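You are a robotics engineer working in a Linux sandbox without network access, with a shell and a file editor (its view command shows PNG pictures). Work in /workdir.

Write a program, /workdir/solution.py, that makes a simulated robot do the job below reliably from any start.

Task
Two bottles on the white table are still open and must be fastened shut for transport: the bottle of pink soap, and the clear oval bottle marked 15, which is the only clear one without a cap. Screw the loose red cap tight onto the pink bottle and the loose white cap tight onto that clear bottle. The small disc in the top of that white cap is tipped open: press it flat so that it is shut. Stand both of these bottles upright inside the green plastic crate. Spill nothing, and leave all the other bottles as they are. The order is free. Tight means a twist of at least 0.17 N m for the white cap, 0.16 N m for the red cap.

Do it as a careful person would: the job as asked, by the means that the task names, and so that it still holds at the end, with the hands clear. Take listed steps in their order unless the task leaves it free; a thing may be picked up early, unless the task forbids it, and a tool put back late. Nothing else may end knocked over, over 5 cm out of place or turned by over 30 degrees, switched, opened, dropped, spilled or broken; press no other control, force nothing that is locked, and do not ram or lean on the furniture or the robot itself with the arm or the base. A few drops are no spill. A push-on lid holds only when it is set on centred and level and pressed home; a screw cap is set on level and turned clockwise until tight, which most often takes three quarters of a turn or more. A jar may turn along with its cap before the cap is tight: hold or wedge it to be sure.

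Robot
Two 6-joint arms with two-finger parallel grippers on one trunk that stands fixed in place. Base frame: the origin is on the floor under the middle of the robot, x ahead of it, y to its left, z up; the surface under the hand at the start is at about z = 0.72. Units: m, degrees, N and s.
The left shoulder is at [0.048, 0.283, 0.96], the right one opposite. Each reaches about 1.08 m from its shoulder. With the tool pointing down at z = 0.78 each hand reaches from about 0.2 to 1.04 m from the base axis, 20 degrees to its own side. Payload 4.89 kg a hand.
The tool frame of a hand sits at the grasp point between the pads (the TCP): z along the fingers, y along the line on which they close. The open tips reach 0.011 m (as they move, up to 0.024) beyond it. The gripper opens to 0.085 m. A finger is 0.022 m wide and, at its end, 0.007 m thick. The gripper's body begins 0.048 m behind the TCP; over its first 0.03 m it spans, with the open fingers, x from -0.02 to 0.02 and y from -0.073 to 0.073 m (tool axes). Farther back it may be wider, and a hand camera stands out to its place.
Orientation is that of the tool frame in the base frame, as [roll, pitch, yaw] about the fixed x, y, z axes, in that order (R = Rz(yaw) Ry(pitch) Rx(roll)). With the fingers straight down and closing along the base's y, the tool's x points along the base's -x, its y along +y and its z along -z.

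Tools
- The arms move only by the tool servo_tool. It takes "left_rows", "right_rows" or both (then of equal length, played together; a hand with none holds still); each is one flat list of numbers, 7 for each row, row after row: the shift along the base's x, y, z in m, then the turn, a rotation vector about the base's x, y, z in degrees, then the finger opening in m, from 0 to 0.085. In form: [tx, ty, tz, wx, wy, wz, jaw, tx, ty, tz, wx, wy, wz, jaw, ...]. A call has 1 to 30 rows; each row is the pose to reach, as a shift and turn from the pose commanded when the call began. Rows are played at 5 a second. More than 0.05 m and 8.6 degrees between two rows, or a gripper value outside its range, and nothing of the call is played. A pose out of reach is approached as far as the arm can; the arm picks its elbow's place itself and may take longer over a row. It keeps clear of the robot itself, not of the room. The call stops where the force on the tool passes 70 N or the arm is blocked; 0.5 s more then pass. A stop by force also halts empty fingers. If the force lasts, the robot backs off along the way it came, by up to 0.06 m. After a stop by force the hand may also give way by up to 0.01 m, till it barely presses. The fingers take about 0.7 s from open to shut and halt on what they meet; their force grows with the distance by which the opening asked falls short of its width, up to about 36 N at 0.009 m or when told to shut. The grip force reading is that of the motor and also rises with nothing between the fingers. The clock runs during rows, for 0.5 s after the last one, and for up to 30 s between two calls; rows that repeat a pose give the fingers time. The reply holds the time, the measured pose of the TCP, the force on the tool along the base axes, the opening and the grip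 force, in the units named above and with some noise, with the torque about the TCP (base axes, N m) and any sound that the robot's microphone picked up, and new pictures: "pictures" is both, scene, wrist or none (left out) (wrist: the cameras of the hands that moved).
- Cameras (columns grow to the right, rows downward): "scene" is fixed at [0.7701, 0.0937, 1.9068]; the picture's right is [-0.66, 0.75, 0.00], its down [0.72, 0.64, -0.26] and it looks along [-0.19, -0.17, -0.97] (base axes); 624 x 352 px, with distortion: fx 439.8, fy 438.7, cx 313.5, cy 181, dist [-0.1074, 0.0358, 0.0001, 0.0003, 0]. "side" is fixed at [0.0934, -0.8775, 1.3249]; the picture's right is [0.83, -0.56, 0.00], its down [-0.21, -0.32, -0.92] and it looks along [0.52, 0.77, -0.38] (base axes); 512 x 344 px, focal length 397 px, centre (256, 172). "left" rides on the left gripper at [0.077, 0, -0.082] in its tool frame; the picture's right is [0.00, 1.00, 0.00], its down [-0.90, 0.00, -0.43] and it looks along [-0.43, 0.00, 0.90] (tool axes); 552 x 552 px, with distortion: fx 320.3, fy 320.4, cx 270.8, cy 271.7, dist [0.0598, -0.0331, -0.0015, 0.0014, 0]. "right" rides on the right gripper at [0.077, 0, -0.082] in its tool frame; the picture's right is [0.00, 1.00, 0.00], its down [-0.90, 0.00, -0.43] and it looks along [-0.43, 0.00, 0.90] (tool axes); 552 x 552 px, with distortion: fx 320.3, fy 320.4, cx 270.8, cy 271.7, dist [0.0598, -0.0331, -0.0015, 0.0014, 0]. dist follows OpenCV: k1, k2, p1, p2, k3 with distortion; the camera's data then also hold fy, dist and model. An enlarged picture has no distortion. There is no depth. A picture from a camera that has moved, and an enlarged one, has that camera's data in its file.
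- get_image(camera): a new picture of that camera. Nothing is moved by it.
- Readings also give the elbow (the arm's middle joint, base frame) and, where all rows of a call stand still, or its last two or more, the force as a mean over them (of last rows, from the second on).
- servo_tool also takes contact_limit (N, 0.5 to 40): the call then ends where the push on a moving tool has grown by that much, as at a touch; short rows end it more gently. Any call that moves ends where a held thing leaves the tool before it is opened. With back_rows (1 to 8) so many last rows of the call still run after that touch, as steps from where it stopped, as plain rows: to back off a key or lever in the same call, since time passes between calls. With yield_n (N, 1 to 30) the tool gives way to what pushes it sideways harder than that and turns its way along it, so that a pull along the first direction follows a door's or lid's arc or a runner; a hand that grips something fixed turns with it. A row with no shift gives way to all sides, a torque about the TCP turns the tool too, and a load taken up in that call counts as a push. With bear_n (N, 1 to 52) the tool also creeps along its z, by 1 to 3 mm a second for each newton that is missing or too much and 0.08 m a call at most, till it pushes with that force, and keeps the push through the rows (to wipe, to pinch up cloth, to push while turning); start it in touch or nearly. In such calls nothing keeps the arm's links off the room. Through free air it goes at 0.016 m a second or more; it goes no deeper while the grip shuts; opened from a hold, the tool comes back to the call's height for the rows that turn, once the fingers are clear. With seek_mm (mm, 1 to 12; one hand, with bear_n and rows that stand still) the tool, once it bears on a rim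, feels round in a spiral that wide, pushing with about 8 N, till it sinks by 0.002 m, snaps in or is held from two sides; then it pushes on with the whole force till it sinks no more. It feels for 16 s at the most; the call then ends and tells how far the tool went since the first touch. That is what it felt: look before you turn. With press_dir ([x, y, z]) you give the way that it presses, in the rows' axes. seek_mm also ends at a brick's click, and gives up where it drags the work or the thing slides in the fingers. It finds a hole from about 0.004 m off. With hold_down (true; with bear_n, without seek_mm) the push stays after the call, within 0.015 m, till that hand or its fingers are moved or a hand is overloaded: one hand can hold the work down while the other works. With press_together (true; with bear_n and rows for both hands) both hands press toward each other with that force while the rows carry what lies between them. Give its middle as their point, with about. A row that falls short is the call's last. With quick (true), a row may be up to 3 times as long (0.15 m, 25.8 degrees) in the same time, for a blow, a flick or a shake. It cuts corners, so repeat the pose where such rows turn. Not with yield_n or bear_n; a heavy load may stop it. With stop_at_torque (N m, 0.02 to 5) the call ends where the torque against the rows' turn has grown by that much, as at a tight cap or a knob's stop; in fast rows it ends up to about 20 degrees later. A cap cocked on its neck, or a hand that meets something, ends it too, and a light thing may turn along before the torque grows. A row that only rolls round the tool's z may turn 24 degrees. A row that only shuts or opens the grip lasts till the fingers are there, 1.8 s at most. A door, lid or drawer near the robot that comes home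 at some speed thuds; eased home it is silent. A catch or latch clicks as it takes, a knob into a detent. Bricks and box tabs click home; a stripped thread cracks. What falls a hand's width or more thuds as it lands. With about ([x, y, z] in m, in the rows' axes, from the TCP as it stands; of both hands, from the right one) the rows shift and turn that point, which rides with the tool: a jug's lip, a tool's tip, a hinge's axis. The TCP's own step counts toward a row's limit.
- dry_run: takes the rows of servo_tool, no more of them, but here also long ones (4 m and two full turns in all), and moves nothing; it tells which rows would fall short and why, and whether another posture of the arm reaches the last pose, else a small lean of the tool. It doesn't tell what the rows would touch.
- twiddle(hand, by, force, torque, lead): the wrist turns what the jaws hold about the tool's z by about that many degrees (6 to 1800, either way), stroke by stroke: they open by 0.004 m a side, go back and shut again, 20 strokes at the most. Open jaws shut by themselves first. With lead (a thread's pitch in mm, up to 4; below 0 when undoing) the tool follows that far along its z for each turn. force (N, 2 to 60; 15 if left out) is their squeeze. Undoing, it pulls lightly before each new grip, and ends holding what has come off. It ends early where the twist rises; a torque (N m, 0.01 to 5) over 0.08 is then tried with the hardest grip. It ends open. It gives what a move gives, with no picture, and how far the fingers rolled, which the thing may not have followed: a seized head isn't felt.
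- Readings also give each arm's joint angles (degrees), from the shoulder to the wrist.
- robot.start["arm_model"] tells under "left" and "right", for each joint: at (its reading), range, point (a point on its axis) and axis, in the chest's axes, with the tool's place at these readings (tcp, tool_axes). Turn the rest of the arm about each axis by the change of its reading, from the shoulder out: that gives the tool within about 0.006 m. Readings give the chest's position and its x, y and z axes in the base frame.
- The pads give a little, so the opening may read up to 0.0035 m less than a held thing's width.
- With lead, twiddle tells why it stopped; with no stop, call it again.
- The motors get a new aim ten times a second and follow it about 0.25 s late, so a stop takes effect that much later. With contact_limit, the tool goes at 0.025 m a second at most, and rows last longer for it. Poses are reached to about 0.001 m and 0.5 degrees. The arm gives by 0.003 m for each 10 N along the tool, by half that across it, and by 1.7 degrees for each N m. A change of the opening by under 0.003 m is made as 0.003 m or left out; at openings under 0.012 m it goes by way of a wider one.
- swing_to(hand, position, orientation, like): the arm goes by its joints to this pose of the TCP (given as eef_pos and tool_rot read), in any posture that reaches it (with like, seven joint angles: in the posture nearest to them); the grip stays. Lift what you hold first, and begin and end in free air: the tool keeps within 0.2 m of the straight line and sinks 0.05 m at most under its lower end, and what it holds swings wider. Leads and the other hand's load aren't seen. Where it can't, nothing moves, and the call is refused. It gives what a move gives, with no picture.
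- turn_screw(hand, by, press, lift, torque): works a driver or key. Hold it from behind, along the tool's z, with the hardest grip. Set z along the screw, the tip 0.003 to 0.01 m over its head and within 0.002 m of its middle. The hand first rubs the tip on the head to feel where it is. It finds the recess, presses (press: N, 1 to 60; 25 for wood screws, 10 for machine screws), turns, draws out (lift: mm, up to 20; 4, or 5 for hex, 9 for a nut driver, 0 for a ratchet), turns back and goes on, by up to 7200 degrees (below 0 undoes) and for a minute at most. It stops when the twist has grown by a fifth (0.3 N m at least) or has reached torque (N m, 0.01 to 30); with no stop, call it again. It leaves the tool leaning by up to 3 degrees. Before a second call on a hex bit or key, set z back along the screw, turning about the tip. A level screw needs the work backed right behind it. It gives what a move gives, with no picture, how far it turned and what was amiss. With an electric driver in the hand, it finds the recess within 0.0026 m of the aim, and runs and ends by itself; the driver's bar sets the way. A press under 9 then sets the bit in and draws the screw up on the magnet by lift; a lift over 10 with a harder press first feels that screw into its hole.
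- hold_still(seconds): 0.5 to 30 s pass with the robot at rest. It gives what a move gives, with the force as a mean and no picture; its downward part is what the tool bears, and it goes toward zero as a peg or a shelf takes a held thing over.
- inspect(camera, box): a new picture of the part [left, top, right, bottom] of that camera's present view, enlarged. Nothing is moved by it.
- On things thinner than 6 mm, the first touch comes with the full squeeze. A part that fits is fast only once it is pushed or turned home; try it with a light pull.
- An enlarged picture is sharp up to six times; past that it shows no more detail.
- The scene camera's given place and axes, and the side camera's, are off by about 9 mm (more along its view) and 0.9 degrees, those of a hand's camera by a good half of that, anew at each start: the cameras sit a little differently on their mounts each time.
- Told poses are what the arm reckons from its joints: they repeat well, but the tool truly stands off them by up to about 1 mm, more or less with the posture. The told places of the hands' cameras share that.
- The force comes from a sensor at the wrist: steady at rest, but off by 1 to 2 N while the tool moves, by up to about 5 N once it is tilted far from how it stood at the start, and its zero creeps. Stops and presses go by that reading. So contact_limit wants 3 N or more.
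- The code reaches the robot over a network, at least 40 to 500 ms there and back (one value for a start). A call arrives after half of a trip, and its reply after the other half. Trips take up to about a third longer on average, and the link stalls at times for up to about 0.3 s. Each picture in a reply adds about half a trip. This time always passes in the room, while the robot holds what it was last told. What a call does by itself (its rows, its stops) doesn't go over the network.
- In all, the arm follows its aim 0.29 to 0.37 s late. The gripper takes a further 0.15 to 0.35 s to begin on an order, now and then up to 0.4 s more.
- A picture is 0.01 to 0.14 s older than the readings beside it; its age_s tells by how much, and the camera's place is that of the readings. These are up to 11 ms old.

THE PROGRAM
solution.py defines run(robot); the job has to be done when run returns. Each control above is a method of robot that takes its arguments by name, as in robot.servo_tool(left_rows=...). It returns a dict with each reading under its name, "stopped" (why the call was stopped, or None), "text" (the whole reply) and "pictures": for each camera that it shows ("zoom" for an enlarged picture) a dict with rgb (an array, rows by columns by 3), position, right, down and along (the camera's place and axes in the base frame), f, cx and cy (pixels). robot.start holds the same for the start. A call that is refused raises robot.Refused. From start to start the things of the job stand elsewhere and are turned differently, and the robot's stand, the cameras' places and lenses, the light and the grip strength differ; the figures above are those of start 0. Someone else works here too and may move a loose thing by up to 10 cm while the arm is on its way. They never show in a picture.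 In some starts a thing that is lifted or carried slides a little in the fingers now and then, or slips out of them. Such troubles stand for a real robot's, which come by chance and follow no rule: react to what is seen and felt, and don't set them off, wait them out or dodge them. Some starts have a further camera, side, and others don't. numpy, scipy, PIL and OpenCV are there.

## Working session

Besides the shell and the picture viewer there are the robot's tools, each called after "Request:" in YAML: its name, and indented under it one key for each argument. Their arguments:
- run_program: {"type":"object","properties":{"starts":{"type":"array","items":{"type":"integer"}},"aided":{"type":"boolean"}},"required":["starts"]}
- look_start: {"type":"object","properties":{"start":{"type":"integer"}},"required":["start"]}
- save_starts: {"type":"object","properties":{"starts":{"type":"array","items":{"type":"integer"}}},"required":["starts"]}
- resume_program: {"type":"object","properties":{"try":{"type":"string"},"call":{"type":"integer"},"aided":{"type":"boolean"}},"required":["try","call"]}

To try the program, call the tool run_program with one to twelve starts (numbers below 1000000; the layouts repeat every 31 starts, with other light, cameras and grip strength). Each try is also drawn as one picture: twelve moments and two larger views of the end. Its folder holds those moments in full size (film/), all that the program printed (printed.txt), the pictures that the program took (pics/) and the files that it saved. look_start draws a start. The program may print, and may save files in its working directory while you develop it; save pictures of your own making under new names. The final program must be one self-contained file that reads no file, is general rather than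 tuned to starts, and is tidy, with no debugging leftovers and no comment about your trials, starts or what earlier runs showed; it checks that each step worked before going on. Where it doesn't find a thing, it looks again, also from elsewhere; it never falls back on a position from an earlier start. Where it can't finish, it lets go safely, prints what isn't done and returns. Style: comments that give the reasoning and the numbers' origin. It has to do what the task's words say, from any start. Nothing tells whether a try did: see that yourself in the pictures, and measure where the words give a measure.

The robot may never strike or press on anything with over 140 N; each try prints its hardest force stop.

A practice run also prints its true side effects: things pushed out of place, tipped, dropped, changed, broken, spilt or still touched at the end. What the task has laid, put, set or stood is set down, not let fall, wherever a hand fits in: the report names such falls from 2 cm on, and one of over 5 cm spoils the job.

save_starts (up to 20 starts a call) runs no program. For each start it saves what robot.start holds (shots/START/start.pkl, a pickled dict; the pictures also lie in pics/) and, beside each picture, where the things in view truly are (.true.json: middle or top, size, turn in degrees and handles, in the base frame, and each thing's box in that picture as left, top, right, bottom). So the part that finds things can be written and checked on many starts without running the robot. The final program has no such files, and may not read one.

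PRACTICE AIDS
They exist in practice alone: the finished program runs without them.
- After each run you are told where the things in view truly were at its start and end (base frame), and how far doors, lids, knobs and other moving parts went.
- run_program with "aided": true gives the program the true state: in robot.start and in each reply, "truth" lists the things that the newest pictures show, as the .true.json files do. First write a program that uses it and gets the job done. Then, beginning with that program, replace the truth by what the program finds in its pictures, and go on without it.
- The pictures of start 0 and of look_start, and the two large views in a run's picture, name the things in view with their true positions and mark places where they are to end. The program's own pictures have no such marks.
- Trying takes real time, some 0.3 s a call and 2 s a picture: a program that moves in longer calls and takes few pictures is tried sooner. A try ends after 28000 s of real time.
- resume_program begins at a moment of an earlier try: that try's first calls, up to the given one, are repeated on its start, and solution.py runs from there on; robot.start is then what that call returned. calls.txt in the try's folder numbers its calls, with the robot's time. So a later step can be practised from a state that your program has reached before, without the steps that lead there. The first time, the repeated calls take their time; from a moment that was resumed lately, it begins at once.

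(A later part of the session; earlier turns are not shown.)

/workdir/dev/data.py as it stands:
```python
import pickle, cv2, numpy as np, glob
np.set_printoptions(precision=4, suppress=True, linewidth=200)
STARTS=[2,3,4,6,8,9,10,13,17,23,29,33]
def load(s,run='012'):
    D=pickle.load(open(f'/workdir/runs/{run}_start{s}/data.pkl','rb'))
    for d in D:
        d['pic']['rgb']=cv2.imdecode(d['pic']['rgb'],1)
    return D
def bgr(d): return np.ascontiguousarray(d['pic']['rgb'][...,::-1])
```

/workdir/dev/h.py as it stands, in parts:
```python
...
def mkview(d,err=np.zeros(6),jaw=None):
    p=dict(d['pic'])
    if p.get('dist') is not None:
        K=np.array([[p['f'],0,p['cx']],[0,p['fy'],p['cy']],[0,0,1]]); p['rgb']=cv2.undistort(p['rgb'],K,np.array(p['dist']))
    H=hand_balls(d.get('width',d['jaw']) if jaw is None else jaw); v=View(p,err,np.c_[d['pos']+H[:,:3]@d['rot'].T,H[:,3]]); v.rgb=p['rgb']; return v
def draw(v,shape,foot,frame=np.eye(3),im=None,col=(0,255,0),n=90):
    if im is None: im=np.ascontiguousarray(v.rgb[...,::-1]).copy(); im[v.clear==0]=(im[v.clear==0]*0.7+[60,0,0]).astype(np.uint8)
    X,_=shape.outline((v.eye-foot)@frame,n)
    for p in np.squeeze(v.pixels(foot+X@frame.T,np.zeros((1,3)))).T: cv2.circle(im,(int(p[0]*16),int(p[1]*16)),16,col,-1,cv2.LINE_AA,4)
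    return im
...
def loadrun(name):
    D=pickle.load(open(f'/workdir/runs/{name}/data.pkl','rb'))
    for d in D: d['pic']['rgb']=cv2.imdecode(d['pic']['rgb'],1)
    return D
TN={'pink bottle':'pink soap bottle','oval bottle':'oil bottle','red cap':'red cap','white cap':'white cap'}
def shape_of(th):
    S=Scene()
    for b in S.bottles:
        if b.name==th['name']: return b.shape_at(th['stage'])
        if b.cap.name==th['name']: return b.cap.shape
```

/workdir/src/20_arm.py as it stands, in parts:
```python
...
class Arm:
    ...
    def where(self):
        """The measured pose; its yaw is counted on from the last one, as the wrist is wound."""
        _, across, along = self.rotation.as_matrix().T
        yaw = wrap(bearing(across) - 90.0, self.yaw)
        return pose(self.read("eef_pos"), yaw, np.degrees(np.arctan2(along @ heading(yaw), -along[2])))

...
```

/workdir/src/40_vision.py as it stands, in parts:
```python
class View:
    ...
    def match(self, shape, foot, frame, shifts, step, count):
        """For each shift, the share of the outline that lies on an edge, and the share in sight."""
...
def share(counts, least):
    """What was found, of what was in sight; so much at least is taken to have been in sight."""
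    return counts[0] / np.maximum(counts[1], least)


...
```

```bash
cd /workdir; sed -n 331,800p src/50_job.py
```

```text
        say("turn", thing.name, grip, goal)
        arm.grip(jaw)
        arm.travel(at_height(drawn_out(grip), SAFE))
        arm.move(drawn_out(grip), 0.03)
        before = thing.middle
        self.eyes.glance(arm, thing)
        self.close_on(arm, thing, shifted(grip, thing.middle - before), 2 * thing.shape.long)
        self.load = Load(arm, thing, arm.where)
        self.carry(goal)
        self.set_down(goal)
        thing.doubt = 0.008
        arm.park()
        self.eyes.confirm(thing)

    def urgency(self, bottle):
        """Open bottles are capped first, so that nothing can spill; a hemmed-in cap waits till there is room."""
        if bottle.stage == OPEN:
            room, grip = self.plan.pick(self.left, bottle.cap)
            return 1.0 if room >= 0.008 and not grip[4] else 3.0 - min(room, 0.008) + 1e-4 * abs(grip[4])
        return 0.0 if bottle.stage == CAPPED else 2.5 - 0.1 * bottle.stage - 0.01 * bottle.disc

    def work(self):
        steps = {OPEN: self.put_cap_on, CAPPED: self.run_down, THREADED: self.fasten, TIGHT: self.fasten, SHUT: self.put_in_crate}
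        while any(bottle.stage != CRATED for bottle in self.scene.bottles):
            fallen = [thing for thing in self.scene.things if not thing.stands]
            if fallen:
                self.stand_up(fallen[0])
            else:
                bottle = min((bottle for bottle in self.scene.bottles if bottle.stage != CRATED), key=self.urgency)
                steps[bottle.stage](bottle)
        self.left.park()
        for bottle in self.scene.bottles:  # the second bottle might have upset the first
            self.right.travel(pose([*bottle.foot[:2], SAFE], self.right.facing(bottle.foot)))
            self.eyes.glance(self.right, bottle)
        self.right.park()

    def make_safe(self):
        """Put back what a hand still holds, and take both hands clear."""
        load = self.load
        if load and load.arm.read("gripper_width") > 0.015:
            load.arm.move(shifted(load.arm.where, 0.02 * UP), 0.01)
            load.thing.put(*load.placed(load.home), 0.004)
            self.carry(load.home)
            self.set_down(load.home)
        self.load = None
        for arm in (self.right, self.left):
            if arm.where[2] < SAFE - 0.01:
                arm.let_go()
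            arm.park()


def run(robot):
    job = Job(robot)
    for _ in range(10):  # whatever goes wrong, the work goes on from a fresh look at the table
        try:
            job.make_safe()
            job.eyes.survey()
            job.work()
            print("Both bottles are shut and stand in the crate.")
            return
        except Trouble as trouble:
            print(f"Starting over from a fresh look: {trouble}.")
            report(job, trouble)
    with suppress(Trouble):
        job.make_safe()
    left = ("put its cap on", "screw its cap down", "tighten its cap", "shut its disc", "stand it in the crate")
    for bottle in job.scene.bottles:
        steps = [step for stage, step in enumerate(left) if stage >= bottle.stage and (bottle.disc or stage != TIGHT)]
        print(f"Not done for the {bottle.name}: {', '.join(steps) or 'the last check that it stands in the crate'}.")
```

```bash
cd /workdir; ls runs/017_start111; cat runs/017_start111/log.txt | head -120
```

```text
calls.txt
data.pkl
film
film.png
log.txt
pics
printed.txt
solution.py
trace.txt
   6.5 pic 0 overview
   8.9 pic 1 overview
  11.1 pic 2 overview
  13.3 pic 3 overview
  13.3 crate 0.52 [ 0.654 -0.262  0.72 ] 61.5
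  13.3 candidate pink bottle 0.58 [0.64  0.178 0.72 ] [0. 0. 1.]
  20.3 glance left pink bottle 0.87 [-8.2  0.5 -6.2] 7.0
  24.1 glance left pink bottle 0.89 [ 8.4 -4.2 -2.7] 5.3
  27.8 glance left pink bottle 0.83 [-0.5 -0.6 -2.2] 0.3
  27.8 bare 0.8576665 capped 0.61693645
  27.8 candidate red cap 1.01 [0.508 0.13  0.72 ] [0. 0. 1.]
  30.0 glance left red cap 0.98 [ 2.8 -0.2 -1.8] 7.0
  33.8 glance left red cap 1.0 [-0.1 -0.1 -1.8] 1.6
  36.4 glance left red cap 0.98 [ 0.2  0.5 -1.7] 0.3
  36.4 candidate oval bottle 0.33 [ 0.416 -0.37   0.72 ] [0. 0. 1.]
  48.4 glance right oval bottle 0.21 [ 19.4  -2.8 -29. ] 7.0
  48.4 glance right oval bottle 0.19 [ -8.1  19.1 -10.2] 7.0
  48.4 glance right oval bottle 0.19 [ -8.6  21.  -15.7] 7.0
  48.4 candidate oval bottle 0.3 [0.672 0.346 0.72 ] [0. 0. 1.]
  60.8 glance left oval bottle 0.64 [ 2.2 -2.2 -1.7] 7.0
  64.5 glance left oval bottle 0.7 [ 1.8  0.5 -2.7] 0.6
  67.3 glance left oval bottle 0.65 [-0.4  0.5 -0.8] 0.3
  67.3 bare 0.67375153 capped 0.35393775
  67.3 candidate white cap 0.67 [0.5  0.27 0.72] [0. 0. 1.]
  70.2 glance left white cap 0.8 [ 0.6  0.6 -2.8] 7.0
  72.8 glance left white cap 0.75 [ 0.8 -0.3 -3.9] 0.5
  75.4 glance left white cap 0.73 [-0.6 -1.1 -3.8] 0.3
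  75.4 crate 0.67 [ 0.648 -0.268  0.72 ] 62.0
  75.4 pick red cap [  0.5108   0.13     0.749  -18.2651   0.    ] room 0.057
  81.8 pic 19 look_round
  81.8 glance left red cap 1.0 [-0.1  0.  -0.5] 0.2
  84.8 glance left red cap 0.88 [ 0.2 -0.3 -0.7] 0.2
  94.6 glance left pink bottle 0.84 [ 0.1 -0.  -0.5] 0.2
  96.5 pic 23 follow_slide
  96.5 slide red cap 1.13 -0.0
 101.4 set on depth 12.9 aside [0. 0. 0.]
 108.4 glance left pink bottle 0.7 [-0.5 -1.  -1.3] 2.0
 117.8 run down [ 0.5 -1.4 -2.1] [-0.12  0.09  0.02]
 125.5 pic 25 refind_turned
 130.8 glance left pink bottle 0.67 [0.2 0.  0.2] 3.0
 140.7 run down [ 0.4 -0.2 -1.6] [-0.01 -0.02  0.01]
 145.7 pic 27 refind_turned
 145.7 pick white cap [ 0.5007  0.2697  0.7515 -2.0788  0.    ] room 0.09
 150.3 pic 28 look_round
 150.3 round oval bottle 0.24 [-0.048 -0.112  0.   ]
 150.3 glance left white cap 0.77 [ 0.8 -0.  -2.4] 0.2
 153.1 glance left white cap 0.69 [ 0.7 -0.  -0.7] 0.2
 163.6 glance left oval bottle 0.68 [ 0.4 -0.1 -0.1] 0.2
 165.3 pic 32 follow_slide
 165.3 slide white cap 1.06 0.6
 168.7 set on depth -0.9 aside [0. 0. 0.]
 173.7 set on depth 13.1 aside [1.1944 0.1158 0.    ]
 180.6 glance left oval bottle 0.52 [-1.4  0.3 -1.2] 2.0
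 190.4 run down [ 1.5  0.5 -2.1] [ 0.07 -0.17  0.02]
 197.8 pic 34 refind_turned
 203.3 glance left oval bottle 0.46 [-0.8  0.3 -0.7] 3.0
 213.1 run down [ 0.1  0.5 -1.5] [ 0.03 -0.08  0.02]
 217.0 pic 36 refind_turned
 217.0 station [0.58 0.28 0.72] -90.0 -63.067
 223.1 glance left oval bottle 0.51 [ 0.9  1.3 -4. ] 3.0
 231.8 weight oval bottle 1.7
 239.2 touch down True [-0.3  0.2  0.1]
 242.7 pic 38 look_round
 242.7 glance left oval bottle 0.52 [ 1.4 -1.5 -3. ] 4.0
 252.9 glance left oval bottle 0.73 [ 0.2 -0.4 -0.4] 0.6
 266.1 glance right oval bottle 0.48 [-4.8 -1.2  0.7] 4.0
 268.8 glance right oval bottle 0.5 [5.4 5.7 1. ] 4.2
 271.6 glance right oval bottle 0.54 [-0.5  0.6  1. ] 0.3
 277.8 glance right oval bottle 0.55 [-0.3  0.6 -0.8] 0.2
 287.6 twist [0.26 0.29 0.3 ] after -13.4 [-1.1  0.6  0. ] 22.7
 301.8 press 0.6 0.3 [-4.  -4.9 41.9]
 315.8 press 0.7 0.2 [-4.2 -6.2 44.2]
 325.9 glance right oval bottle 0.55 [-0.2 -0.1 -1.3] 2.0
 328.8 glance right oval bottle 0.51 [ 0.3  0.3 -0.9] 0.6
 331.5 glance right oval bottle 0.55 [-0.6  0.3  0.3] 0.3
 346.8 glance right oval bottle 0.51 [-0.   0.8 -2. ] 4.0
 356.1 weight oval bottle 2.7
 356.1 TROUBLE there is no way to carry the oval bottle [ 0.3506  0.5495  1.1999 -0.3017  0.5   ] [ 0.582   0.28    0.8971 44.2998  0.1   ]
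 363.9 touch down True [-0.3  0.3  0.2]
 374.3 pic 49 overview
 376.6 pic 50 overview
 382.5 pic 51 overview
 384.9 pic 52 overview
 387.1 pic 53 overview
 406.7 TROUBLE the left arm fell short of [ 0.53 -0.27  1.15  0.    0.  ] [ 0.5277 -0.2431  1.1474  0.1916  0.6001] [ 0.3498 -0.5499  1.1998  0.1005  0.1   ]
 415.9 pic 54 overview
 418.0 pic 55 overview
 423.0 pic 56 overview
 425.6 pic 57 overview
 428.7 pic 58 overview
 448.2 TROUBLE the left arm fell short of [ 0.53 -0.27  1.15  0.    0.  ] [ 0.5269 -0.2421  1.1473 -0.1035  0.4   ] [ 0.3497 -0.5498  1.1993  0.001   0.3   ]
 457.5 pic 59 overview
 459.6 pic 60 overview
 464.7 pic 61 overview
 468.0 pic 62 overview
 470.3 pic 63 overview
 490.2 TROUBLE the left arm fell short of [ 0.53 -0.27  1.15  0.    0.  ] [ 0.5269 -0.2426  1.1474  0.0939  0.5001] [ 0.3505 -0.5501  1.2001  0.001   0.2   ]
 499.9 pic 64 overview
 502.9 pic 65 overview
 508.8 pic 66 overview
 511.2 pic 67 overview
 514.3 pic 68 overview
 534.0 TROUBLE the left arm fell short of [ 0.53 -0.27  1.15  0.    0.  ] [ 0.5272 -0.2426  1.1473 -0.0052  0.5001] [ 0.3509 -0.5496  1.1998 -0.0003 -0.2   ]
 543.1 pic 69 overview
 545.3 pic 70 overview
 551.0 pic 71 overview
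 553.5 pic 72 overview
 555.9 pic 73 overview
 575.8 TROUBLE the left arm fell short of [ 0.53 -0.27  1.15  0.    0.  ] [ 0.5281 -0.2419  1.1472 -0.0056  0.4001] [ 0.3506 -0.5507  1.2003 -0.1002  0.1   ]
 584.8 pic 74 overview
 586.8 pic 75 overview
 592.5 pic 76 overview
 594.9 pic 77 overview
 597.1 pic 78 overview
 617.1 TROUBLE the left arm fell short of [ 0.53 -0.27  1.15  0.    0.  ] [ 0.5283 -0.2417  1.1475 -0.0073  0.7001] [ 0.3507 -0.5503  1.2001 -0.1     0.    ]
 626.0 pic 79 overview
 628.0 pic 80 overview
 633.1 pic 81 overview
 635.7 pic 82 overview
 638.8 pic 83 overview
```

```bash
cd /workdir; grep -n "set on depth" runs/017_start111/trace.txt runs/017_start112/trace.txt; cat runs/017_start111/printed.txt | head -40; ls runs | tail -30
```

```text
runs/017_start111/trace.txt:102:###  101.4 set on depth 12.9 aside [0. 0. 0.]
runs/017_start111/trace.txt:159:###  168.7 set on depth -0.9 aside [0. 0. 0.]
runs/017_start111/trace.txt:163:###  173.7 set on depth 13.1 aside [1.1944 0.1158 0.    ]
runs/017_start112/trace.txt:103:###   96.3 set on depth 12.1 aside [0. 0. 0.]
runs/017_start112/trace.txt:227:###  251.2 set on depth -1.7 aside [0. 0. 0.]
runs/017_start112/trace.txt:231:###  254.7 set on depth -1.7 aside [-0.1722  1.1876  0.    ]
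runs/017_start112/trace.txt:235:###  258.1 set on depth -1.6 aside [ 0.1722 -1.1876  0.    ]
runs/017_start112/trace.txt:239:###  263.0 set on depth 12.4 aside [-1.1146  0.4446  0.    ]
Starting over from a fresh look: there is no way to carry the oval bottle.
   t 356.1 pic 49 ['work', 'put_in_crate', 'carry', 'height']
Starting over from a fresh look: the left arm fell short of [ 0.53 -0.27  1.15  0.    0.  ].
   t 406.7 pic 54 ['survey', 'overview', 'travel', 'move']
Starting over from a fresh look: the left arm fell short of [ 0.53 -0.27  1.15  0.    0.  ].
   t 448.2 pic 59 ['survey', 'overview', 'travel', 'move']
Starting over from a fresh look: the left arm fell short of [ 0.53 -0.27  1.15  0.    0.  ].
   t 490.2 pic 64 ['survey', 'overview', 'travel', 'move']
Starting over from a fresh look: the left arm fell short of [ 0.53 -0.27  1.15  0.    0.  ].
   t 534.0 pic 69 ['survey', 'overview', 'travel', 'move']
Starting over from a fresh look: the left arm fell short of [ 0.53 -0.27  1.15  0.    0.  ].
   t 575.8 pic 74 ['survey', 'overview', 'travel', 'move']
Starting over from a fresh look: the left arm fell short of [ 0.53 -0.27  1.15  0.    0.  ].
   t 617.1 pic 79 ['survey', 'overview', 'travel', 'move']
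Starting over from a fresh look: the left arm fell short of [ 0.53 -0.27  1.15  0.    0.  ].
   t 658.5 pic 84 ['survey', 'overview', 'travel', 'move']
Starting over from a fresh look: the left arm fell short of [ 0.53 -0.27  1.15  0.    0.  ].
   t 698.6 pic 89 ['survey', 'overview', 'travel', 'move']
Starting over from a fresh look: the left arm fell short of [ 0.53 -0.27  1.15  0.    0.  ].
   t 740.1 pic 94 ['survey', 'overview', 'travel', 'move']
Not done for the pink bottle: tighten its cap, stand it in the crate.
Not done for the oval bottle: stand it in the crate.
t 747.0 cpu 17 pics 94
012_start17
012_start2
012_start23
012_start29
012_start3
012_start33
012_start4
012_start6
012_start8
012_start9
013_start1
013_start2
014_start1
014_start2
014_start23
015_start1
016_start100
016_start101
016_start102
016_start103
016_start104
016_start105
016_start106
016_start107
016_start108
016_start109
016_start110
016_start23
017_start111
017_start112
```

```bash
cd /workdir; sed -n 128,172p runs/017_start111/trace.txt | cut -c1-260; echo; sed -n 196,244p runs/017_start112/trace.txt | cut -c1-260
```

```text
#88 140.7 left n15 [0.0, 0.0, 0.0, -0.3934, 0.3456, -299.9995, 0.0] {'bear_n': 8} -> [0.6376, 0.1705, 0.8776] [-179.9, -0.2, 18.9] F[-1.3, 0.2, 5.8] T[-0.01, -0.02, 0.01] w0.0296 []
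###  140.7 run down [ 0.4 -0.2 -1.6] [-0.01 -0.02  0.01]
#89 142.7 left n2 [0.0, 0.0, 0.0, 0.0, 0.0, 0.0, 0.05] {} -> [0.6376, 0.1705, 0.8776] [-179.9, -0.2, 18.9] F[-0.2, 0.0, -0.3] T[-0.02, -0.03, -0.01] w0.05 []
#90 144.5 left n5 [-0.0003, -0.0001, 0.0824, -0.0946, -0.0324, -0.0, 0.05] {} -> [0.6364, 0.1706, 0.9569] [-179.9, -0.2, 18.9] F[-0.3, 0.1, -1.0] T[-0.01, -0.04, -0.02] w0.05 []
#91 145.7 left n2 [0.0, 0.0, 0.0, 0.0, 0.0, 0.0, 0.05] {} -> [0.6365, 0.1706, 0.9573] [-179.9, -0.2, 18.9] F[-0.1, -0.2, -1.0] T[0.03, -0.02, -0.02] w0.05 []
#92 inspect {'camera': 'left', 'box': [179, 139, 372, 332]}
###  145.7 pic 27 refind_turned
###  145.7 pick white cap [ 0.5007  0.2697  0.7515 -2.0788  0.    ] room 0.09
#93 147.8 left n4 [-0.1358, 0.0991, 0.0027, -0.1714, 0.144, 8.9838, 0.05] {} -> [0.5006, 0.2698, 0.9589] [179.8, 0.1, 27.8] F[-0.1, 0.1, -0.8] T[-0.01, -0.03, -0.01] w0.05 []
#94 150.3 left n8 [0.0, 0.0, 0.0, -0.0126, 0.5857, 150.1198, 0.05] {} -> [0.5009, 0.2697, 0.9594] [-179.3, 0.0, 178.1] F[-0.1, -0.7, -0.7] T[0.1, -0.02, -0.02] w0.05 []
#95 inspect {'camera': 'left', 'box': [0, 0, 552, 552]}
###  150.3 pic 28 look_round
###  150.3 round oval bottle 0.24 [-0.048 -0.112  0.   ]
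#96 inspect {'camera': 'left', 'box': [230, 165, 322, 257]}
###  150.3 glance left white cap 0.77 [ 0.8 -0.  -2.4] 0.2
#97 153.1 left n6 [-0.0001, 0.0, -0.1579, 0.6996, -0.0243, -0.1787, 0.05] {} -> [0.5011, 0.2698, 0.8019] [179.7, -0.1, 178.0] F[0.0, 0.0, -0.7] T[-0.01, 0.01, 0.0] w0.05 []
#98 inspect {'camera': 'left', 'box': [220, 230, 331, 341]}
###  153.1 glance left white cap 0.69 [ 0.7 -0.  -0.7] 0.2
#99 154.7 left n2 [-0.0003, -0.0001, -0.0204, -0.3034, -0.0893, -0.0785, 0.05] {} -> [0.5006, 0.2696, 0.7813] [-179.8, -0.2, 178.0] F[0.2, 0.1, -0.2] T[-0.01, 0.01, 0.0] w0.05 []
#100 156.9 left n6 [0.0002, 0.0001, -0.0298, 0.1928, -0.207, -0.0791, 0.05] {'contact_limit': 6} -> [0.5006, 0.2697, 0.7516] [179.8, 0.4, 177.4] F[0.0, 0.0, -0.3] T[0.01, -0.01, -0.01] w0.05 []
#101 158.8 left n2 [0.0, 0.0, 0.0, 0.0, 0.0, 0.0, 0.0] {} -> [0.5006, 0.2697, 0.7517] [179.8, 0.4, 177.5] F[0.0, 0.1, -0.4] T[-0.02, 0.0, 0.0] w0.0257 []
#102 161.4 left n9 [-0.0015, 0.0001, 0.2083, -0.1998, 0.0087, -0.0, 0.0] {} -> [0.4992, 0.2697, 0.9596] [179.8, 0.4, 177.5] F[-0.4, 0.1, -0.7] T[-0.01, -0.06, -0.03] w0.0257 []
#103 163.6 left n7 [0.1754, 0.0751, 0.0004, -0.2107, 0.3949, 8.0391, 0.0] {} -> [0.6746, 0.3454, 0.9599] [-179.7, -0.1, -174.2] F[0.3, -0.5, -0.5] T[0.07, 0.02, -0.01] w0.0257 []
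#104 inspect {'camera': 'left', 'box': [206, 168, 344, 306]}
###  163.6 glance left oval bottle 0.68 [ 0.4 -0.1 -0.1] 0.2
#105 165.3 left n2 [0.0001, -0.0006, -0.0292, 0.3084, -0.0699, -0.2604, 0.0] {} -> [0.6746, 0.3448, 0.9306] [179.8, 0.1, -174.3] F[-0.1, 0.3, -0.2] T[-0.03, -0.02, 0.0] w0.0257 []
#106 inspect {'camera': 'left', 'box': [200, 266, 357, 423]}
###  165.3 pic 32 follow_slide
###  165.3 slide white cap 1.06 0.6
#107 167.1 left n3 [0.0001, -0.0, -0.0215, -0.2088, 0.0799, -0.1604, 0.0] {} -> [0.675, 0.3444, 0.909] [-179.7, -0.1, -174.8] F[0.3, -0.2, -0.2] T[0.02, 0.04, 0.0] w0.0257 []
#108 168.7 left n12 [-0.0003, 0.0004, -0.0239, 0.308, -0.0715, 0.3396, 0.0] {'contact_limit': 4} -> [0.6748, 0.3444, 0.906] [179.8, 0.1, -174.8] F[0.0, 0.0, -0.6] T[0.0, -0.01, -0.01] w0.0257 ["stopped in row 4 (left hand): the force on the tool changed by as 
###  168.7 set on depth -0.9 aside [0. 0. 0.]
#109 169.8 left n1 [0.0, 0.0, 0.004, -0.1992, -0.0181, -0.0, 0.0] {} -> [0.6749, 0.3445, 0.91] [179.9, 0.1, -174.8] F[0.2, -0.1, -0.7] T[0.02, 0.03, -0.01] w0.0257 []
#110 170.8 left n1 [0.001, 0.0004, -0.0009, -0.1089, 0.0902, 0.3397, 0.0] {} -> [0.6753, 0.3454, 0.9088] [-179.7, -0.1, -174.3] F[0.3, -0.4, -0.6] T[0.06, 0.03, -0.01] w0.0257 []
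#111 173.7 left n12 [0.0006, -0.0005, -0.0237, 0.3084, -0.0701, -0.1604, 0.0] {'contact_limit': 4} -> [0.6761, 0.345, 0.892] [179.6, -0.4, -174.3] F[-0.6, 0.3, 0.2] T[-0.02, -0.03, 0.0] w0.0257 ["stopped in row 11 (left hand): the force on the tool changed by 
###  173.7 set on depth 13.1 aside [1.1944 0.1158 0.    ]
#112 175.5 left n2 [0.0, 0.0, 0.0, 0.0, 0.0, 0.0, 0.05] {} -> [0.6762, 0.3449, 0.892] [179.6, -0.4, -174.3] F[-0.5, 0.1, -0.2] T[-0.02, -0.09, 0.0] w0.05 []
#113 177.1 left n4 [0.0005, 0.0, 0.068, -0.398, -0.0397, 0.0, 0.05] {} -> [0.6768, 0.3446, 0.9597] [-179.7, -0.1, -174.3] F[0.2, 0.1, -0.3] T[0.0, 0.02, -0.01] w0.05 []
#114 178.1 left n1 [-0.0021, 0.0002, -0.0067, 0.3085, -0.0696, 0.0348, 0.05] {} -> [0.6746, 0.3452, 0.9531] [179.9, 0.1, -174.3] F[-0.1, 0.1, -0.9] T[-0.02, -0.03, 0.0] w0.0496 []
#115 180.6 left n8 [0.0, 0.0, 0.0, -0.2342, -0.2862, 149.8346, 0.05] {} -> [0.6752, 0.345, 0.9529] [-179.7, -0.3, -24.6] F[0.1, -0.4, -0.7] T[0.07, -0.01, 0.0] w0.0496 []
#116 inspect {'camera': 'left', 'box': [193, 164, 360, 331]}
###  180.6 glance left oval bottle 0.52 [-1.4  0.3 -1.2] 2.0
#117 182.4 left n2 [-0.0013, -0.0002, -0.0299, -0.1484, 0.3975, 0.1345, 0.05] {} -> [0.673, 0.3447, 0.9234] [179.8, 0.2, -24.2] F[0.6, 0.2, -0.1] T[-0.02, 0.06, 0.0] w0.0496 []
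#118 184.6 left n7 [0.0009, 0.0001, -0.0304, 0.0998, -0.2646, -0.2651, 0.05] {'contact_limit': 6} -> [0.674, 0.3445, 0.893] [-179.7, 0.2, -24.7] F[0.0, -0.7, -0.7] T[0.09, -0.01, 0.0] w0.0496 []
#119 186.4 left n2 [0.0, 0.0, 0.0, 0.0, 0.0, 0.0, 0.0] {} -> [0.674, 0.3445, 0.8932] [-179.7, 0.1, -24.7] F[0.2, 0.0, -0.4] T[0.02, 0.03, -0.01] w0.0257 []

#140 213.4 right n5 [-0.0, -0.0001, 0.0817, 0.0127, 0.0992, 0.0, 0.05] {} -> [0.4793, 0.1017, 0.9602] [-179.8, 0.1, -97.3] F[-1.0, -0.7, -0.4] T[0.12, -0.14, -0.01] w0.05 []
#141 215.2 left n2 [0.0, 0.0, 0.0, 0.0, 0.0, 0.0, 0.085] {} -> [0.4794, 0.1059, 0.7948] [179.9, 59.9, 90.1] F[1.5, -0.1, -0.1] T[-0.02, 0.09, -0.24] w0.0853 []
#142 216.9 left n5 [-0.0003, 0.0779, 0.0451, -0.0002, 0.0502, -0.0, 0.085] {} -> [0.4783, 0.1838, 0.8399] [179.8, 60.0, 90.2] F[1.3, -0.9, 0.1] T[0.08, 0.06, -0.21] w0.0853 []
#143 218.3 left n3 [0.0, 0.0, 0.1201, -0.0007, 0.1, -0.0, 0.085] {} -> [0.4791, 0.1836, 0.9603] [-179.7, 60.0, 90.4] F[1.2, -0.5, -0.3] T[-0.01, 0.04, -0.23] w0.0853 []
#144 221.9 left n14 [-0.1291, 0.3664, 0.2397, 46.7498, 46.6523, 80.7276, 0.085] {} -> [0.3504, 0.5503, 1.1996] [-179.8, 0.1, 179.9] F[-0.1, -0.1, -0.4] T[0.03, -0.04, 0.01] w0.0853 []
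###  221.9 pick white cap [ 0.4516  0.1693  0.7515 74.112   0.    ] room 0.009
#145 226.1 right n16 [-0.1293, -0.6518, 0.24, 0.0098, 0.1542, -82.6999, 0.05] {} -> [0.3499, -0.5494, 1.2001] [179.7, 0.2, 179.8] F[-1.0, -0.9, 0.8] T[0.12, -0.11, -0.01] w0.05 []
#146 227.9 left n2 [0.0, 0.0, 0.0, 0.0, 0.0, 0.0, 0.05] {} -> [0.3503, 0.5502, 1.1995] [-179.9, -0.1, 179.8] F[0.0, 0.0, -0.4] T[0.01, -0.02, 0.01] w0.05 []
#147 230.9 left n11 [0.1013, -0.3809, -0.2395, 0.0319, -0.1458, -64.9473, 0.05] {} -> [0.4505, 0.1695, 0.9598] [179.9, -0.4, 115.1] F[0.1, 0.2, -0.4] T[-0.03, 0.01, 0.0] w0.05 []
#148 233.3 left n8 [0.0, 0.0, 0.0, 0.192, -0.9818, 139.0091, 0.05] {} -> [0.4511, 0.1693, 0.9601] [180.0, 0.7, -105.7] F[0.1, -0.3, 0.0] T[0.04, 0.01, 0.0] w0.05 []
#149 inspect {'camera': 'left', 'box': [0, 0, 552, 552]}
###  233.3 pic 36 look_round
###  233.3 round oval bottle 0.2 [-0.04  -0.112  0.   ]
#150 inspect {'camera': 'left', 'box': [227, 159, 319, 251]}
###  233.3 glance left white cap 0.8 [ 0.1  0.9 -1.6] 0.2
#151 235.8 left n6 [0.0005, 0.0001, -0.1586, -0.6736, 0.1905, -0.188, 0.05] {} -> [0.4519, 0.1693, 0.8014] [-179.9, 0.4, -106.3] F[0.2, -0.1, 0.3] T[0.03, 0.01, 0.02] w0.05 []
#152 inspect {'camera': 'left', 'box': [220, 225, 336, 341]}
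###  235.8 glance left white cap 0.58 [ 0.1  0.9 -0.7] 0.2
#153 237.1 left n1 [-0.0003, 0.0002, -0.0199, -0.3566, 0.207, 0.4123, 0.05] {} -> [0.4521, 0.1696, 0.7816] [179.8, 0.0, -105.8] F[0.0, -0.2, 0.2] T[0.02, -0.01, 0.02] w0.05 []
#154 239.3 left n7 [-0.0005, -0.0001, -0.0301, -0.0546, -0.1924, -0.088, 0.05] {'contact_limit': 6} -> [0.451, 0.1692, 0.7521] [179.9, 0.0, -105.8] F[0.2, 0.0, -0.4] T[0.0, 0.03, 0.0] w0.05 []
#155 241.0 left n2 [0.0, 0.0, 0.0, 0.0, 0.0, 0.0, 0.0] {} -> [0.4511, 0.1692, 0.7521] [180.0, -0.1, -105.8] F[0.1, -0.2, 0.4] T[0.03, 0.02, 0.02] w0.0257 []
#156 243.6 left n9 [0.0001, 0.0003, 0.2079, -0.0, -0.0, 0.0, 0.0] {} -> [0.4506, 0.1702, 0.9594] [180.0, -0.1, -105.8] F[-0.1, -0.4, -0.1] T[0.06, -0.03, 0.0] w0.0257 []
#157 246.4 left n10 [0.2141, 0.2022, 0.0006, 0.1005, -0.0066, 24.0526, 0.0] {} -> [0.6651, 0.3725, 0.9604] [-179.9, 0.0, -81.8] F[-0.2, -0.5, -0.5] T[0.05, -0.04, 0.0] w0.0257 []
#158 inspect {'camera': 'left', 'box': [203, 160, 348, 305]}
###  246.4 glance left oval bottle 0.58 [-0.   0.3  0.4] 0.2
#159 248.0 left n2 [-0.0004, -0.0005, -0.0293, -0.0143, 0.099, 0.0526, 0.0] {} -> [0.6649, 0.3711, 0.9309] [-179.9, 0.0, -81.8] F[0.3, 0.0, -0.1] T[0.0, 0.04, 0.01] w0.0257 []
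#160 inspect {'camera': 'left', 'box': [197, 263, 363, 429]}
###  248.0 pic 40 follow_slide
###  248.0 slide white cap 0.69 1.2
#161 249.7 left n3 [-0.0002, 0.0009, -0.022, -0.0143, 0.099, 0.0526, 0.0] {} -> [0.6641, 0.3728, 0.909] [-179.9, 0.0, -81.9] F[-0.1, -0.2, 0.3] T[0.04, -0.02, 0.01] w0.0257 []
#162 251.2 left n13 [0.0006, -0.0008, -0.0241, -0.0142, 0.099, 0.1526, 0.0] {'contact_limit': 4} -> [0.6649, 0.372, 0.9066] [179.7, -0.3, -81.9] F[0.3, 0.2, 0.5] T[-0.04, 0.04, 0.01] w0.0257 ["stopped in row 4 (left hand): the force on the tool changed by as m
###  251.2 set on depth -1.7 aside [0. 0. 0.]
#163 252.2 left n1 [0.0, 0.0, 0.004, 0.0423, -0.297, 0.0, 0.0] {} -> [0.6645, 0.3721, 0.9107] [-179.9, 0.0, -81.8] F[0.2, 0.0, -0.5] T[0.01, 0.02, 0.01] w0.0257 []
#164 253.2 left n1 [0.0001, 0.0011, -0.0018, -0.0143, 0.099, 0.0526, 0.0] {} -> [0.6647, 0.3735, 0.9084] [-179.9, 0.0, -81.9] F[0.5, 0.1, -0.3] T[-0.01, 0.05, 0.01] w0.0257 []
#165 254.7 left n12 [-0.0001, -0.0003, -0.0235, -0.0142, 0.099, 0.1526, 0.0] {'contact_limit': 4} -> [0.6646, 0.3736, 0.9066] [179.8, -0.2, -81.5] F[0.6, 0.3, 0.3] T[-0.04, 0.05, 0.01] w0.0257 ["stopped in row 4 (left hand): the force on the tool changed by as
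###  254.7 set on depth -1.7 aside [-0.1722  1.1876  0.    ]
#166 255.7 left n1 [0.0, 0.0, 0.004, 0.0296, -0.1978, 0.0, 0.0] {} -> [0.6646, 0.3735, 0.9106] [179.8, -0.2, -81.5] F[-0.3, 0.0, -0.3] T[0.0, -0.06, 0.0] w0.0257 []
#167 256.6 left n1 [0.0003, -0.0027, -0.0017, 0.227, -0.1687, -0.247, 0.0] {} -> [0.6646, 0.3711, 0.9086] [-179.7, 0.1, -81.5] F[0.2, -0.1, -0.1] T[0.0, 0.03, 0.0] w0.0257 []
#168 258.1 left n12 [0.0003, -0.0003, -0.0237, -0.1426, 0.2822, -0.2471, 0.0] {'contact_limit': 4} -> [0.6648, 0.3707, 0.9065] [-179.8, 0.1, -81.5] F[-0.1, -0.3, 0.6] T[0.03, -0.04, 0.01] w0.0257 ["stopped in row 4 (left hand): the force on the tool changed by
###  258.1 set on depth -1.6 aside [ 0.1722 -1.1876  0.    ]
#169 259.1 left n1 [0.0, 0.0, 0.004, -0.0296, 0.1978, 0.0, 0.0] {} -> [0.6649, 0.3705, 0.9105] [179.8, -0.2, -82.0] F[0.2, -0.1, -0.4] T[0.02, 0.03, 0.0] w0.0257 []
#170 260.1 left n1 [-0.0013, 0.0019, -0.0016, 0.2263, -0.1697, 0.253, 0.0] {} -> [0.6634, 0.3725, 0.9089] [179.9, 0.3, -81.6] F[0.5, -0.1, -0.1] T[0.02, 0.06, 0.0] w0.0257 []
#171 263.0 left n13 [0.0002, -0.0001, -0.024, -0.2824, -0.1424, -0.1477, 0.0] {'contact_limit': 4} -> [0.6637, 0.3726, 0.8925] [179.9, 0.3, -81.6] F[-0.2, 0.4, 0.6] T[-0.04, 0.01, 0.03] w0.0257 ["stopped in row 12 (left hand): the force on the tool changed by 
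###  263.0 set on depth 12.4 aside [-1.1146  0.4446  0.    ]
#172 264.6 left n2 [0.0, 0.0, 0.0, 0.0, 0.0, 0.0, 0.05] {} -> [0.6637, 0.3726, 0.8926] [-179.8, -0.1, -81.6] F[0.1, 0.3, 0.1] T[-0.04, 0.0, 0.02] w0.0497 []
#173 266.2 left n4 [-0.0, 0.0001, 0.0674, -0.0292, 0.1979, -0.0, 0.05] {} -> [0.6638, 0.3726, 0.9595] [179.7, 0.1, -81.6] F[0.5, -0.1, -0.4] T[0.02, 0.07, 0.0] w0.0497 []
#174 268.6 left n8 [0.0009, -0.0002, -0.0065, 0.1127, -0.3113, 59.8588, 0.05] {} -> [0.6648, 0.3722, 0.9533] [-179.9, 0.0, -22.0] F[0.4, 0.2, -0.3] T[-0.02, 0.05, 0.0] w0.0497 []
#175 inspect {'camera': 'left', 'box': [192, 162, 361, 331]}
###  268.6 glance left oval bottle 0.46 [-0.4  0.6 -1.7] 2.0
```

```bash
cd /workdir/dev; cat > t12.py <<'E'
from h import *
np.set_printoptions(precision=4,suppress=True,linewidth=200)
for run in ('017_start111','017_start112'):
    D=loadrun(run)
    for i,d in enumerate(D):
        if d['by'] in('take_cap','put_cap_on') and d['thing'] and i<45:
            th=d['thing']; t=d['truth'][TN[th['name']]]
            print(run,i,d['tag'],th['name'],'hand',d['pos'],'belief',th['foot'],'true',t['centre'],{k:v for k,v in t.items() if k in('tilt','turn','tilt_deg','turn_deg')})
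print(t)
E
python3 t12.py
```

```text
017_start111 20 glance red cap hand [0.511  0.1297 0.96  ] belief [0.5108 0.13   0.72  ] true [0.51, 0.13, 0.73] {'tilt': 0}
017_start111 21 glance red cap hand [0.5109 0.13   0.799 ] belief [0.5108 0.13   0.72  ] true [0.51, 0.13, 0.73] {'tilt': 0}
017_start111 22 glance pink bottle hand [0.6373 0.1735 0.9601] belief [0.6368 0.1739 0.72  ] true [0.636, 0.174, 0.792] {'tilt': 0}
017_start111 23 follow_slide red cap hand [0.6376 0.1735 0.9203] belief [0.5107 0.1299 0.72  ] true [0.636, 0.174, 0.9] {'tilt': 0}
017_start111 24 glance pink bottle hand [0.6365 0.1741 0.9418] belief [0.6367 0.1739 0.72  ] true [0.636, 0.173, 0.792] {'tilt': 0}
017_start111 26 glance pink bottle hand [0.6374 0.17   0.9381] belief [0.6371 0.1703 0.72  ] true [0.637, 0.171, 0.792] {'tilt': 0}
017_start111 29 glance white cap hand [0.5009 0.2697 0.9594] belief [0.5007 0.2697 0.72  ] true [0.5, 0.27, 0.731] {'tilt': 0}
017_start111 30 glance white cap hand [0.5011 0.2698 0.8019] belief [0.5008 0.2697 0.72  ] true [0.5, 0.27, 0.731] {'tilt': 0}
017_start111 31 glance oval bottle hand [0.6746 0.3454 0.9599] belief [0.6746 0.3448 0.72  ] true [0.674, 0.345, 0.797] {'tilt': 0}
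017_start111 32 follow_slide white cap hand [0.6746 0.3448 0.9306] belief [0.5008 0.2697 0.72  ] true [0.674, 0.345, 0.91] {'tilt': 0}
017_start111 33 glance oval bottle hand [0.6752 0.345  0.9529] belief [0.6747 0.3448 0.72  ] true [0.673, 0.345, 0.797] {'tilt': 0}
017_start111 35 glance oval bottle hand [0.6782 0.346  0.9495] belief [0.678  0.3455 0.72  ] true [0.677, 0.346, 0.797] {'tilt': 0}
017_start111 37 glance oval bottle hand [0.6778 0.345  0.9496] belief [0.678  0.3455 0.72  ] true [0.678, 0.346, 0.797] {'tilt': 0}
017_start111 44 glance oval bottle hand [0.5825 0.2803 0.9498] belief [0.5823 0.2802 0.72  ] true [0.58, 0.279, 0.797] {'tilt': 0}
017_start112 20 glance red cap hand [0.4613 0.0286 0.9599] belief [0.4613 0.0293 0.72  ] true [0.46, 0.03, 0.73] {'tilt': 0}
017_start112 21 glance red cap hand [0.4614 0.0301 0.7994] belief [0.4613 0.0293 0.72  ] true [0.46, 0.03, 0.73] {'tilt': 0}
017_start112 22 glance pink bottle hand [0.4535 0.1089 0.9598] belief [0.4533 0.1093 0.72  ] true [0.452, 0.11, 0.792] {'tilt': 0}
017_start112 23 follow_slide red cap hand [0.4538 0.1095 0.9191] belief [0.4613 0.0293 0.72  ] true [0.453, 0.111, 0.899] {'tilt': 0}
017_start112 24 glance pink bottle hand [0.4539 0.1089 0.9427] belief [0.4533 0.1092 0.72  ] true [0.452, 0.111, 0.792] {'tilt': 0}
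017_start112 26 glance pink bottle hand [0.4538 0.1075 0.9387] belief [0.4538 0.1074 0.72  ] true [0.453, 0.108, 0.792] {'tilt': 0}
017_start112 28 glance pink bottle hand [0.4556 0.1079 0.9387] belief [0.455  0.1078 0.72  ] true [0.454, 0.108, 0.792] {'tilt': 0}
017_start112 35 glance pink bottle hand [0.4799 0.101  0.9387] belief [0.4801 0.1017 0.72  ] true [0.479, 0.1, 0.793] {'tilt': 0}
017_start112 37 glance white cap hand [0.4511 0.1693 0.9601] belief [0.4516 0.1693 0.72  ] true [0.45, 0.17, 0.731] {'tilt': 0}
017_start112 38 glance white cap hand [0.4519 0.1693 0.8014] belief [0.4516 0.1694 0.72  ] true [0.45, 0.17, 0.731] {'tilt': 0}
017_start112 39 glance oval bottle hand [0.6651 0.3725 0.9604] belief [0.6647 0.3724 0.72  ] true [0.663, 0.373, 0.797] {'tilt': 0}
017_start112 40 follow_slide white cap hand [0.6649 0.3711 0.9309] belief [0.4516 0.1695 0.72  ] true [0.665, 0.371, 0.91] {'tilt': 0}
017_start112 41 glance oval bottle hand [0.6648 0.3722 0.9533] belief [0.6647 0.3724 0.72  ] true [0.663, 0.373, 0.797] {'tilt': 0}
017_start112 43 glance oval bottle hand [0.667  0.3699 0.9493] belief [0.6667 0.3701 0.72  ] true [0.667, 0.372, 0.797] {'tilt': 0}
{'name': 'oil bottle', 'centre': [0.667, 0.372, 0.797], 'size': [0.065, 0.036, 0.154], 'yaw': 82.0, 'tilt': 0, 'foot_top_z': [0.72, 0.874]}
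```

```bash
cd /workdir/dev; cat > t13.py <<'E'
from h import *
np.set_printoptions(precision=2,suppress=True,linewidth=200)
ims=[]
for run in ('017_start111','017_start112'):
    D=loadrun(run)
    for i,d in enumerate(D):
        if d['tag']=='follow_slide':
            th=d['thing']; sh=shape_of(th); v=mkview(d,d['err'])
            R=d['rot']; below={'red cap':0.029,'white cap':0.0316}[th['name']]
            foot=d['pos']+R@[0,0,below]
            fr=R@np.diag([1,-1,-1])
            S=np.stack(np.meshgrid(np.arange(-.003,.0031,.0002),np.arange(-.003,.0031,.0001),np.arange(-.004,.0041,.0002)),-1).reshape(-1,3)
            sc=np.concatenate([share(v.match(sh,foot,fr,s@R.T,0.0005,300),0.4) for s in np.array_split(S,10)])
            k=sc.argmax(); m=np.abs(S[:,0])<1e-5; k2=np.where(m,sc,-1).argmax()
            print(run,i,th['name'],'err',d['err'][:3]*1000,np.degrees(d['err'][3:]),'best',S[k]*1000,round(sc[k],2),'x=0',S[k2]*1000,round(sc[k2],2))
            ims.append(draw(v,sh,foot+S[k2]@R.T,fr))
cv2.imwrite('m1.png',np.hstack([cv2.resize(i,(450,450)) for i in ims]))
E
python3 t13.py
```

```text
017_start111 23 red cap err [-2.66 -3.28 -8.86] [0.13 0.12 0.05] best [ 0.2 -0.   2.2] 1.06 x=0 [ 0.  -0.   2.4] 1.06
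017_start111 32 white cap err [-2.67 -3.47 -9.11] [0.17 0.12 0.06] best [-0.8 -0.3  0.6] 0.76 x=0 [ 0.  -0.3 -0.4] 0.76
017_start112 23 red cap err [-3.07 -2.24 -0.67] [0.24 0.57 0.2 ] best [-0.6  0.5  1. ] 1.1 x=0 [0.  0.5 0.2] 1.06
017_start112 40 white cap err [-3.15 -2.51 -0.88] [0.29 0.55 0.23] best [ 0.4 -1.3 -0.8] 0.68 x=0 [ 0.  -1.3 -0.2] 0.67
```

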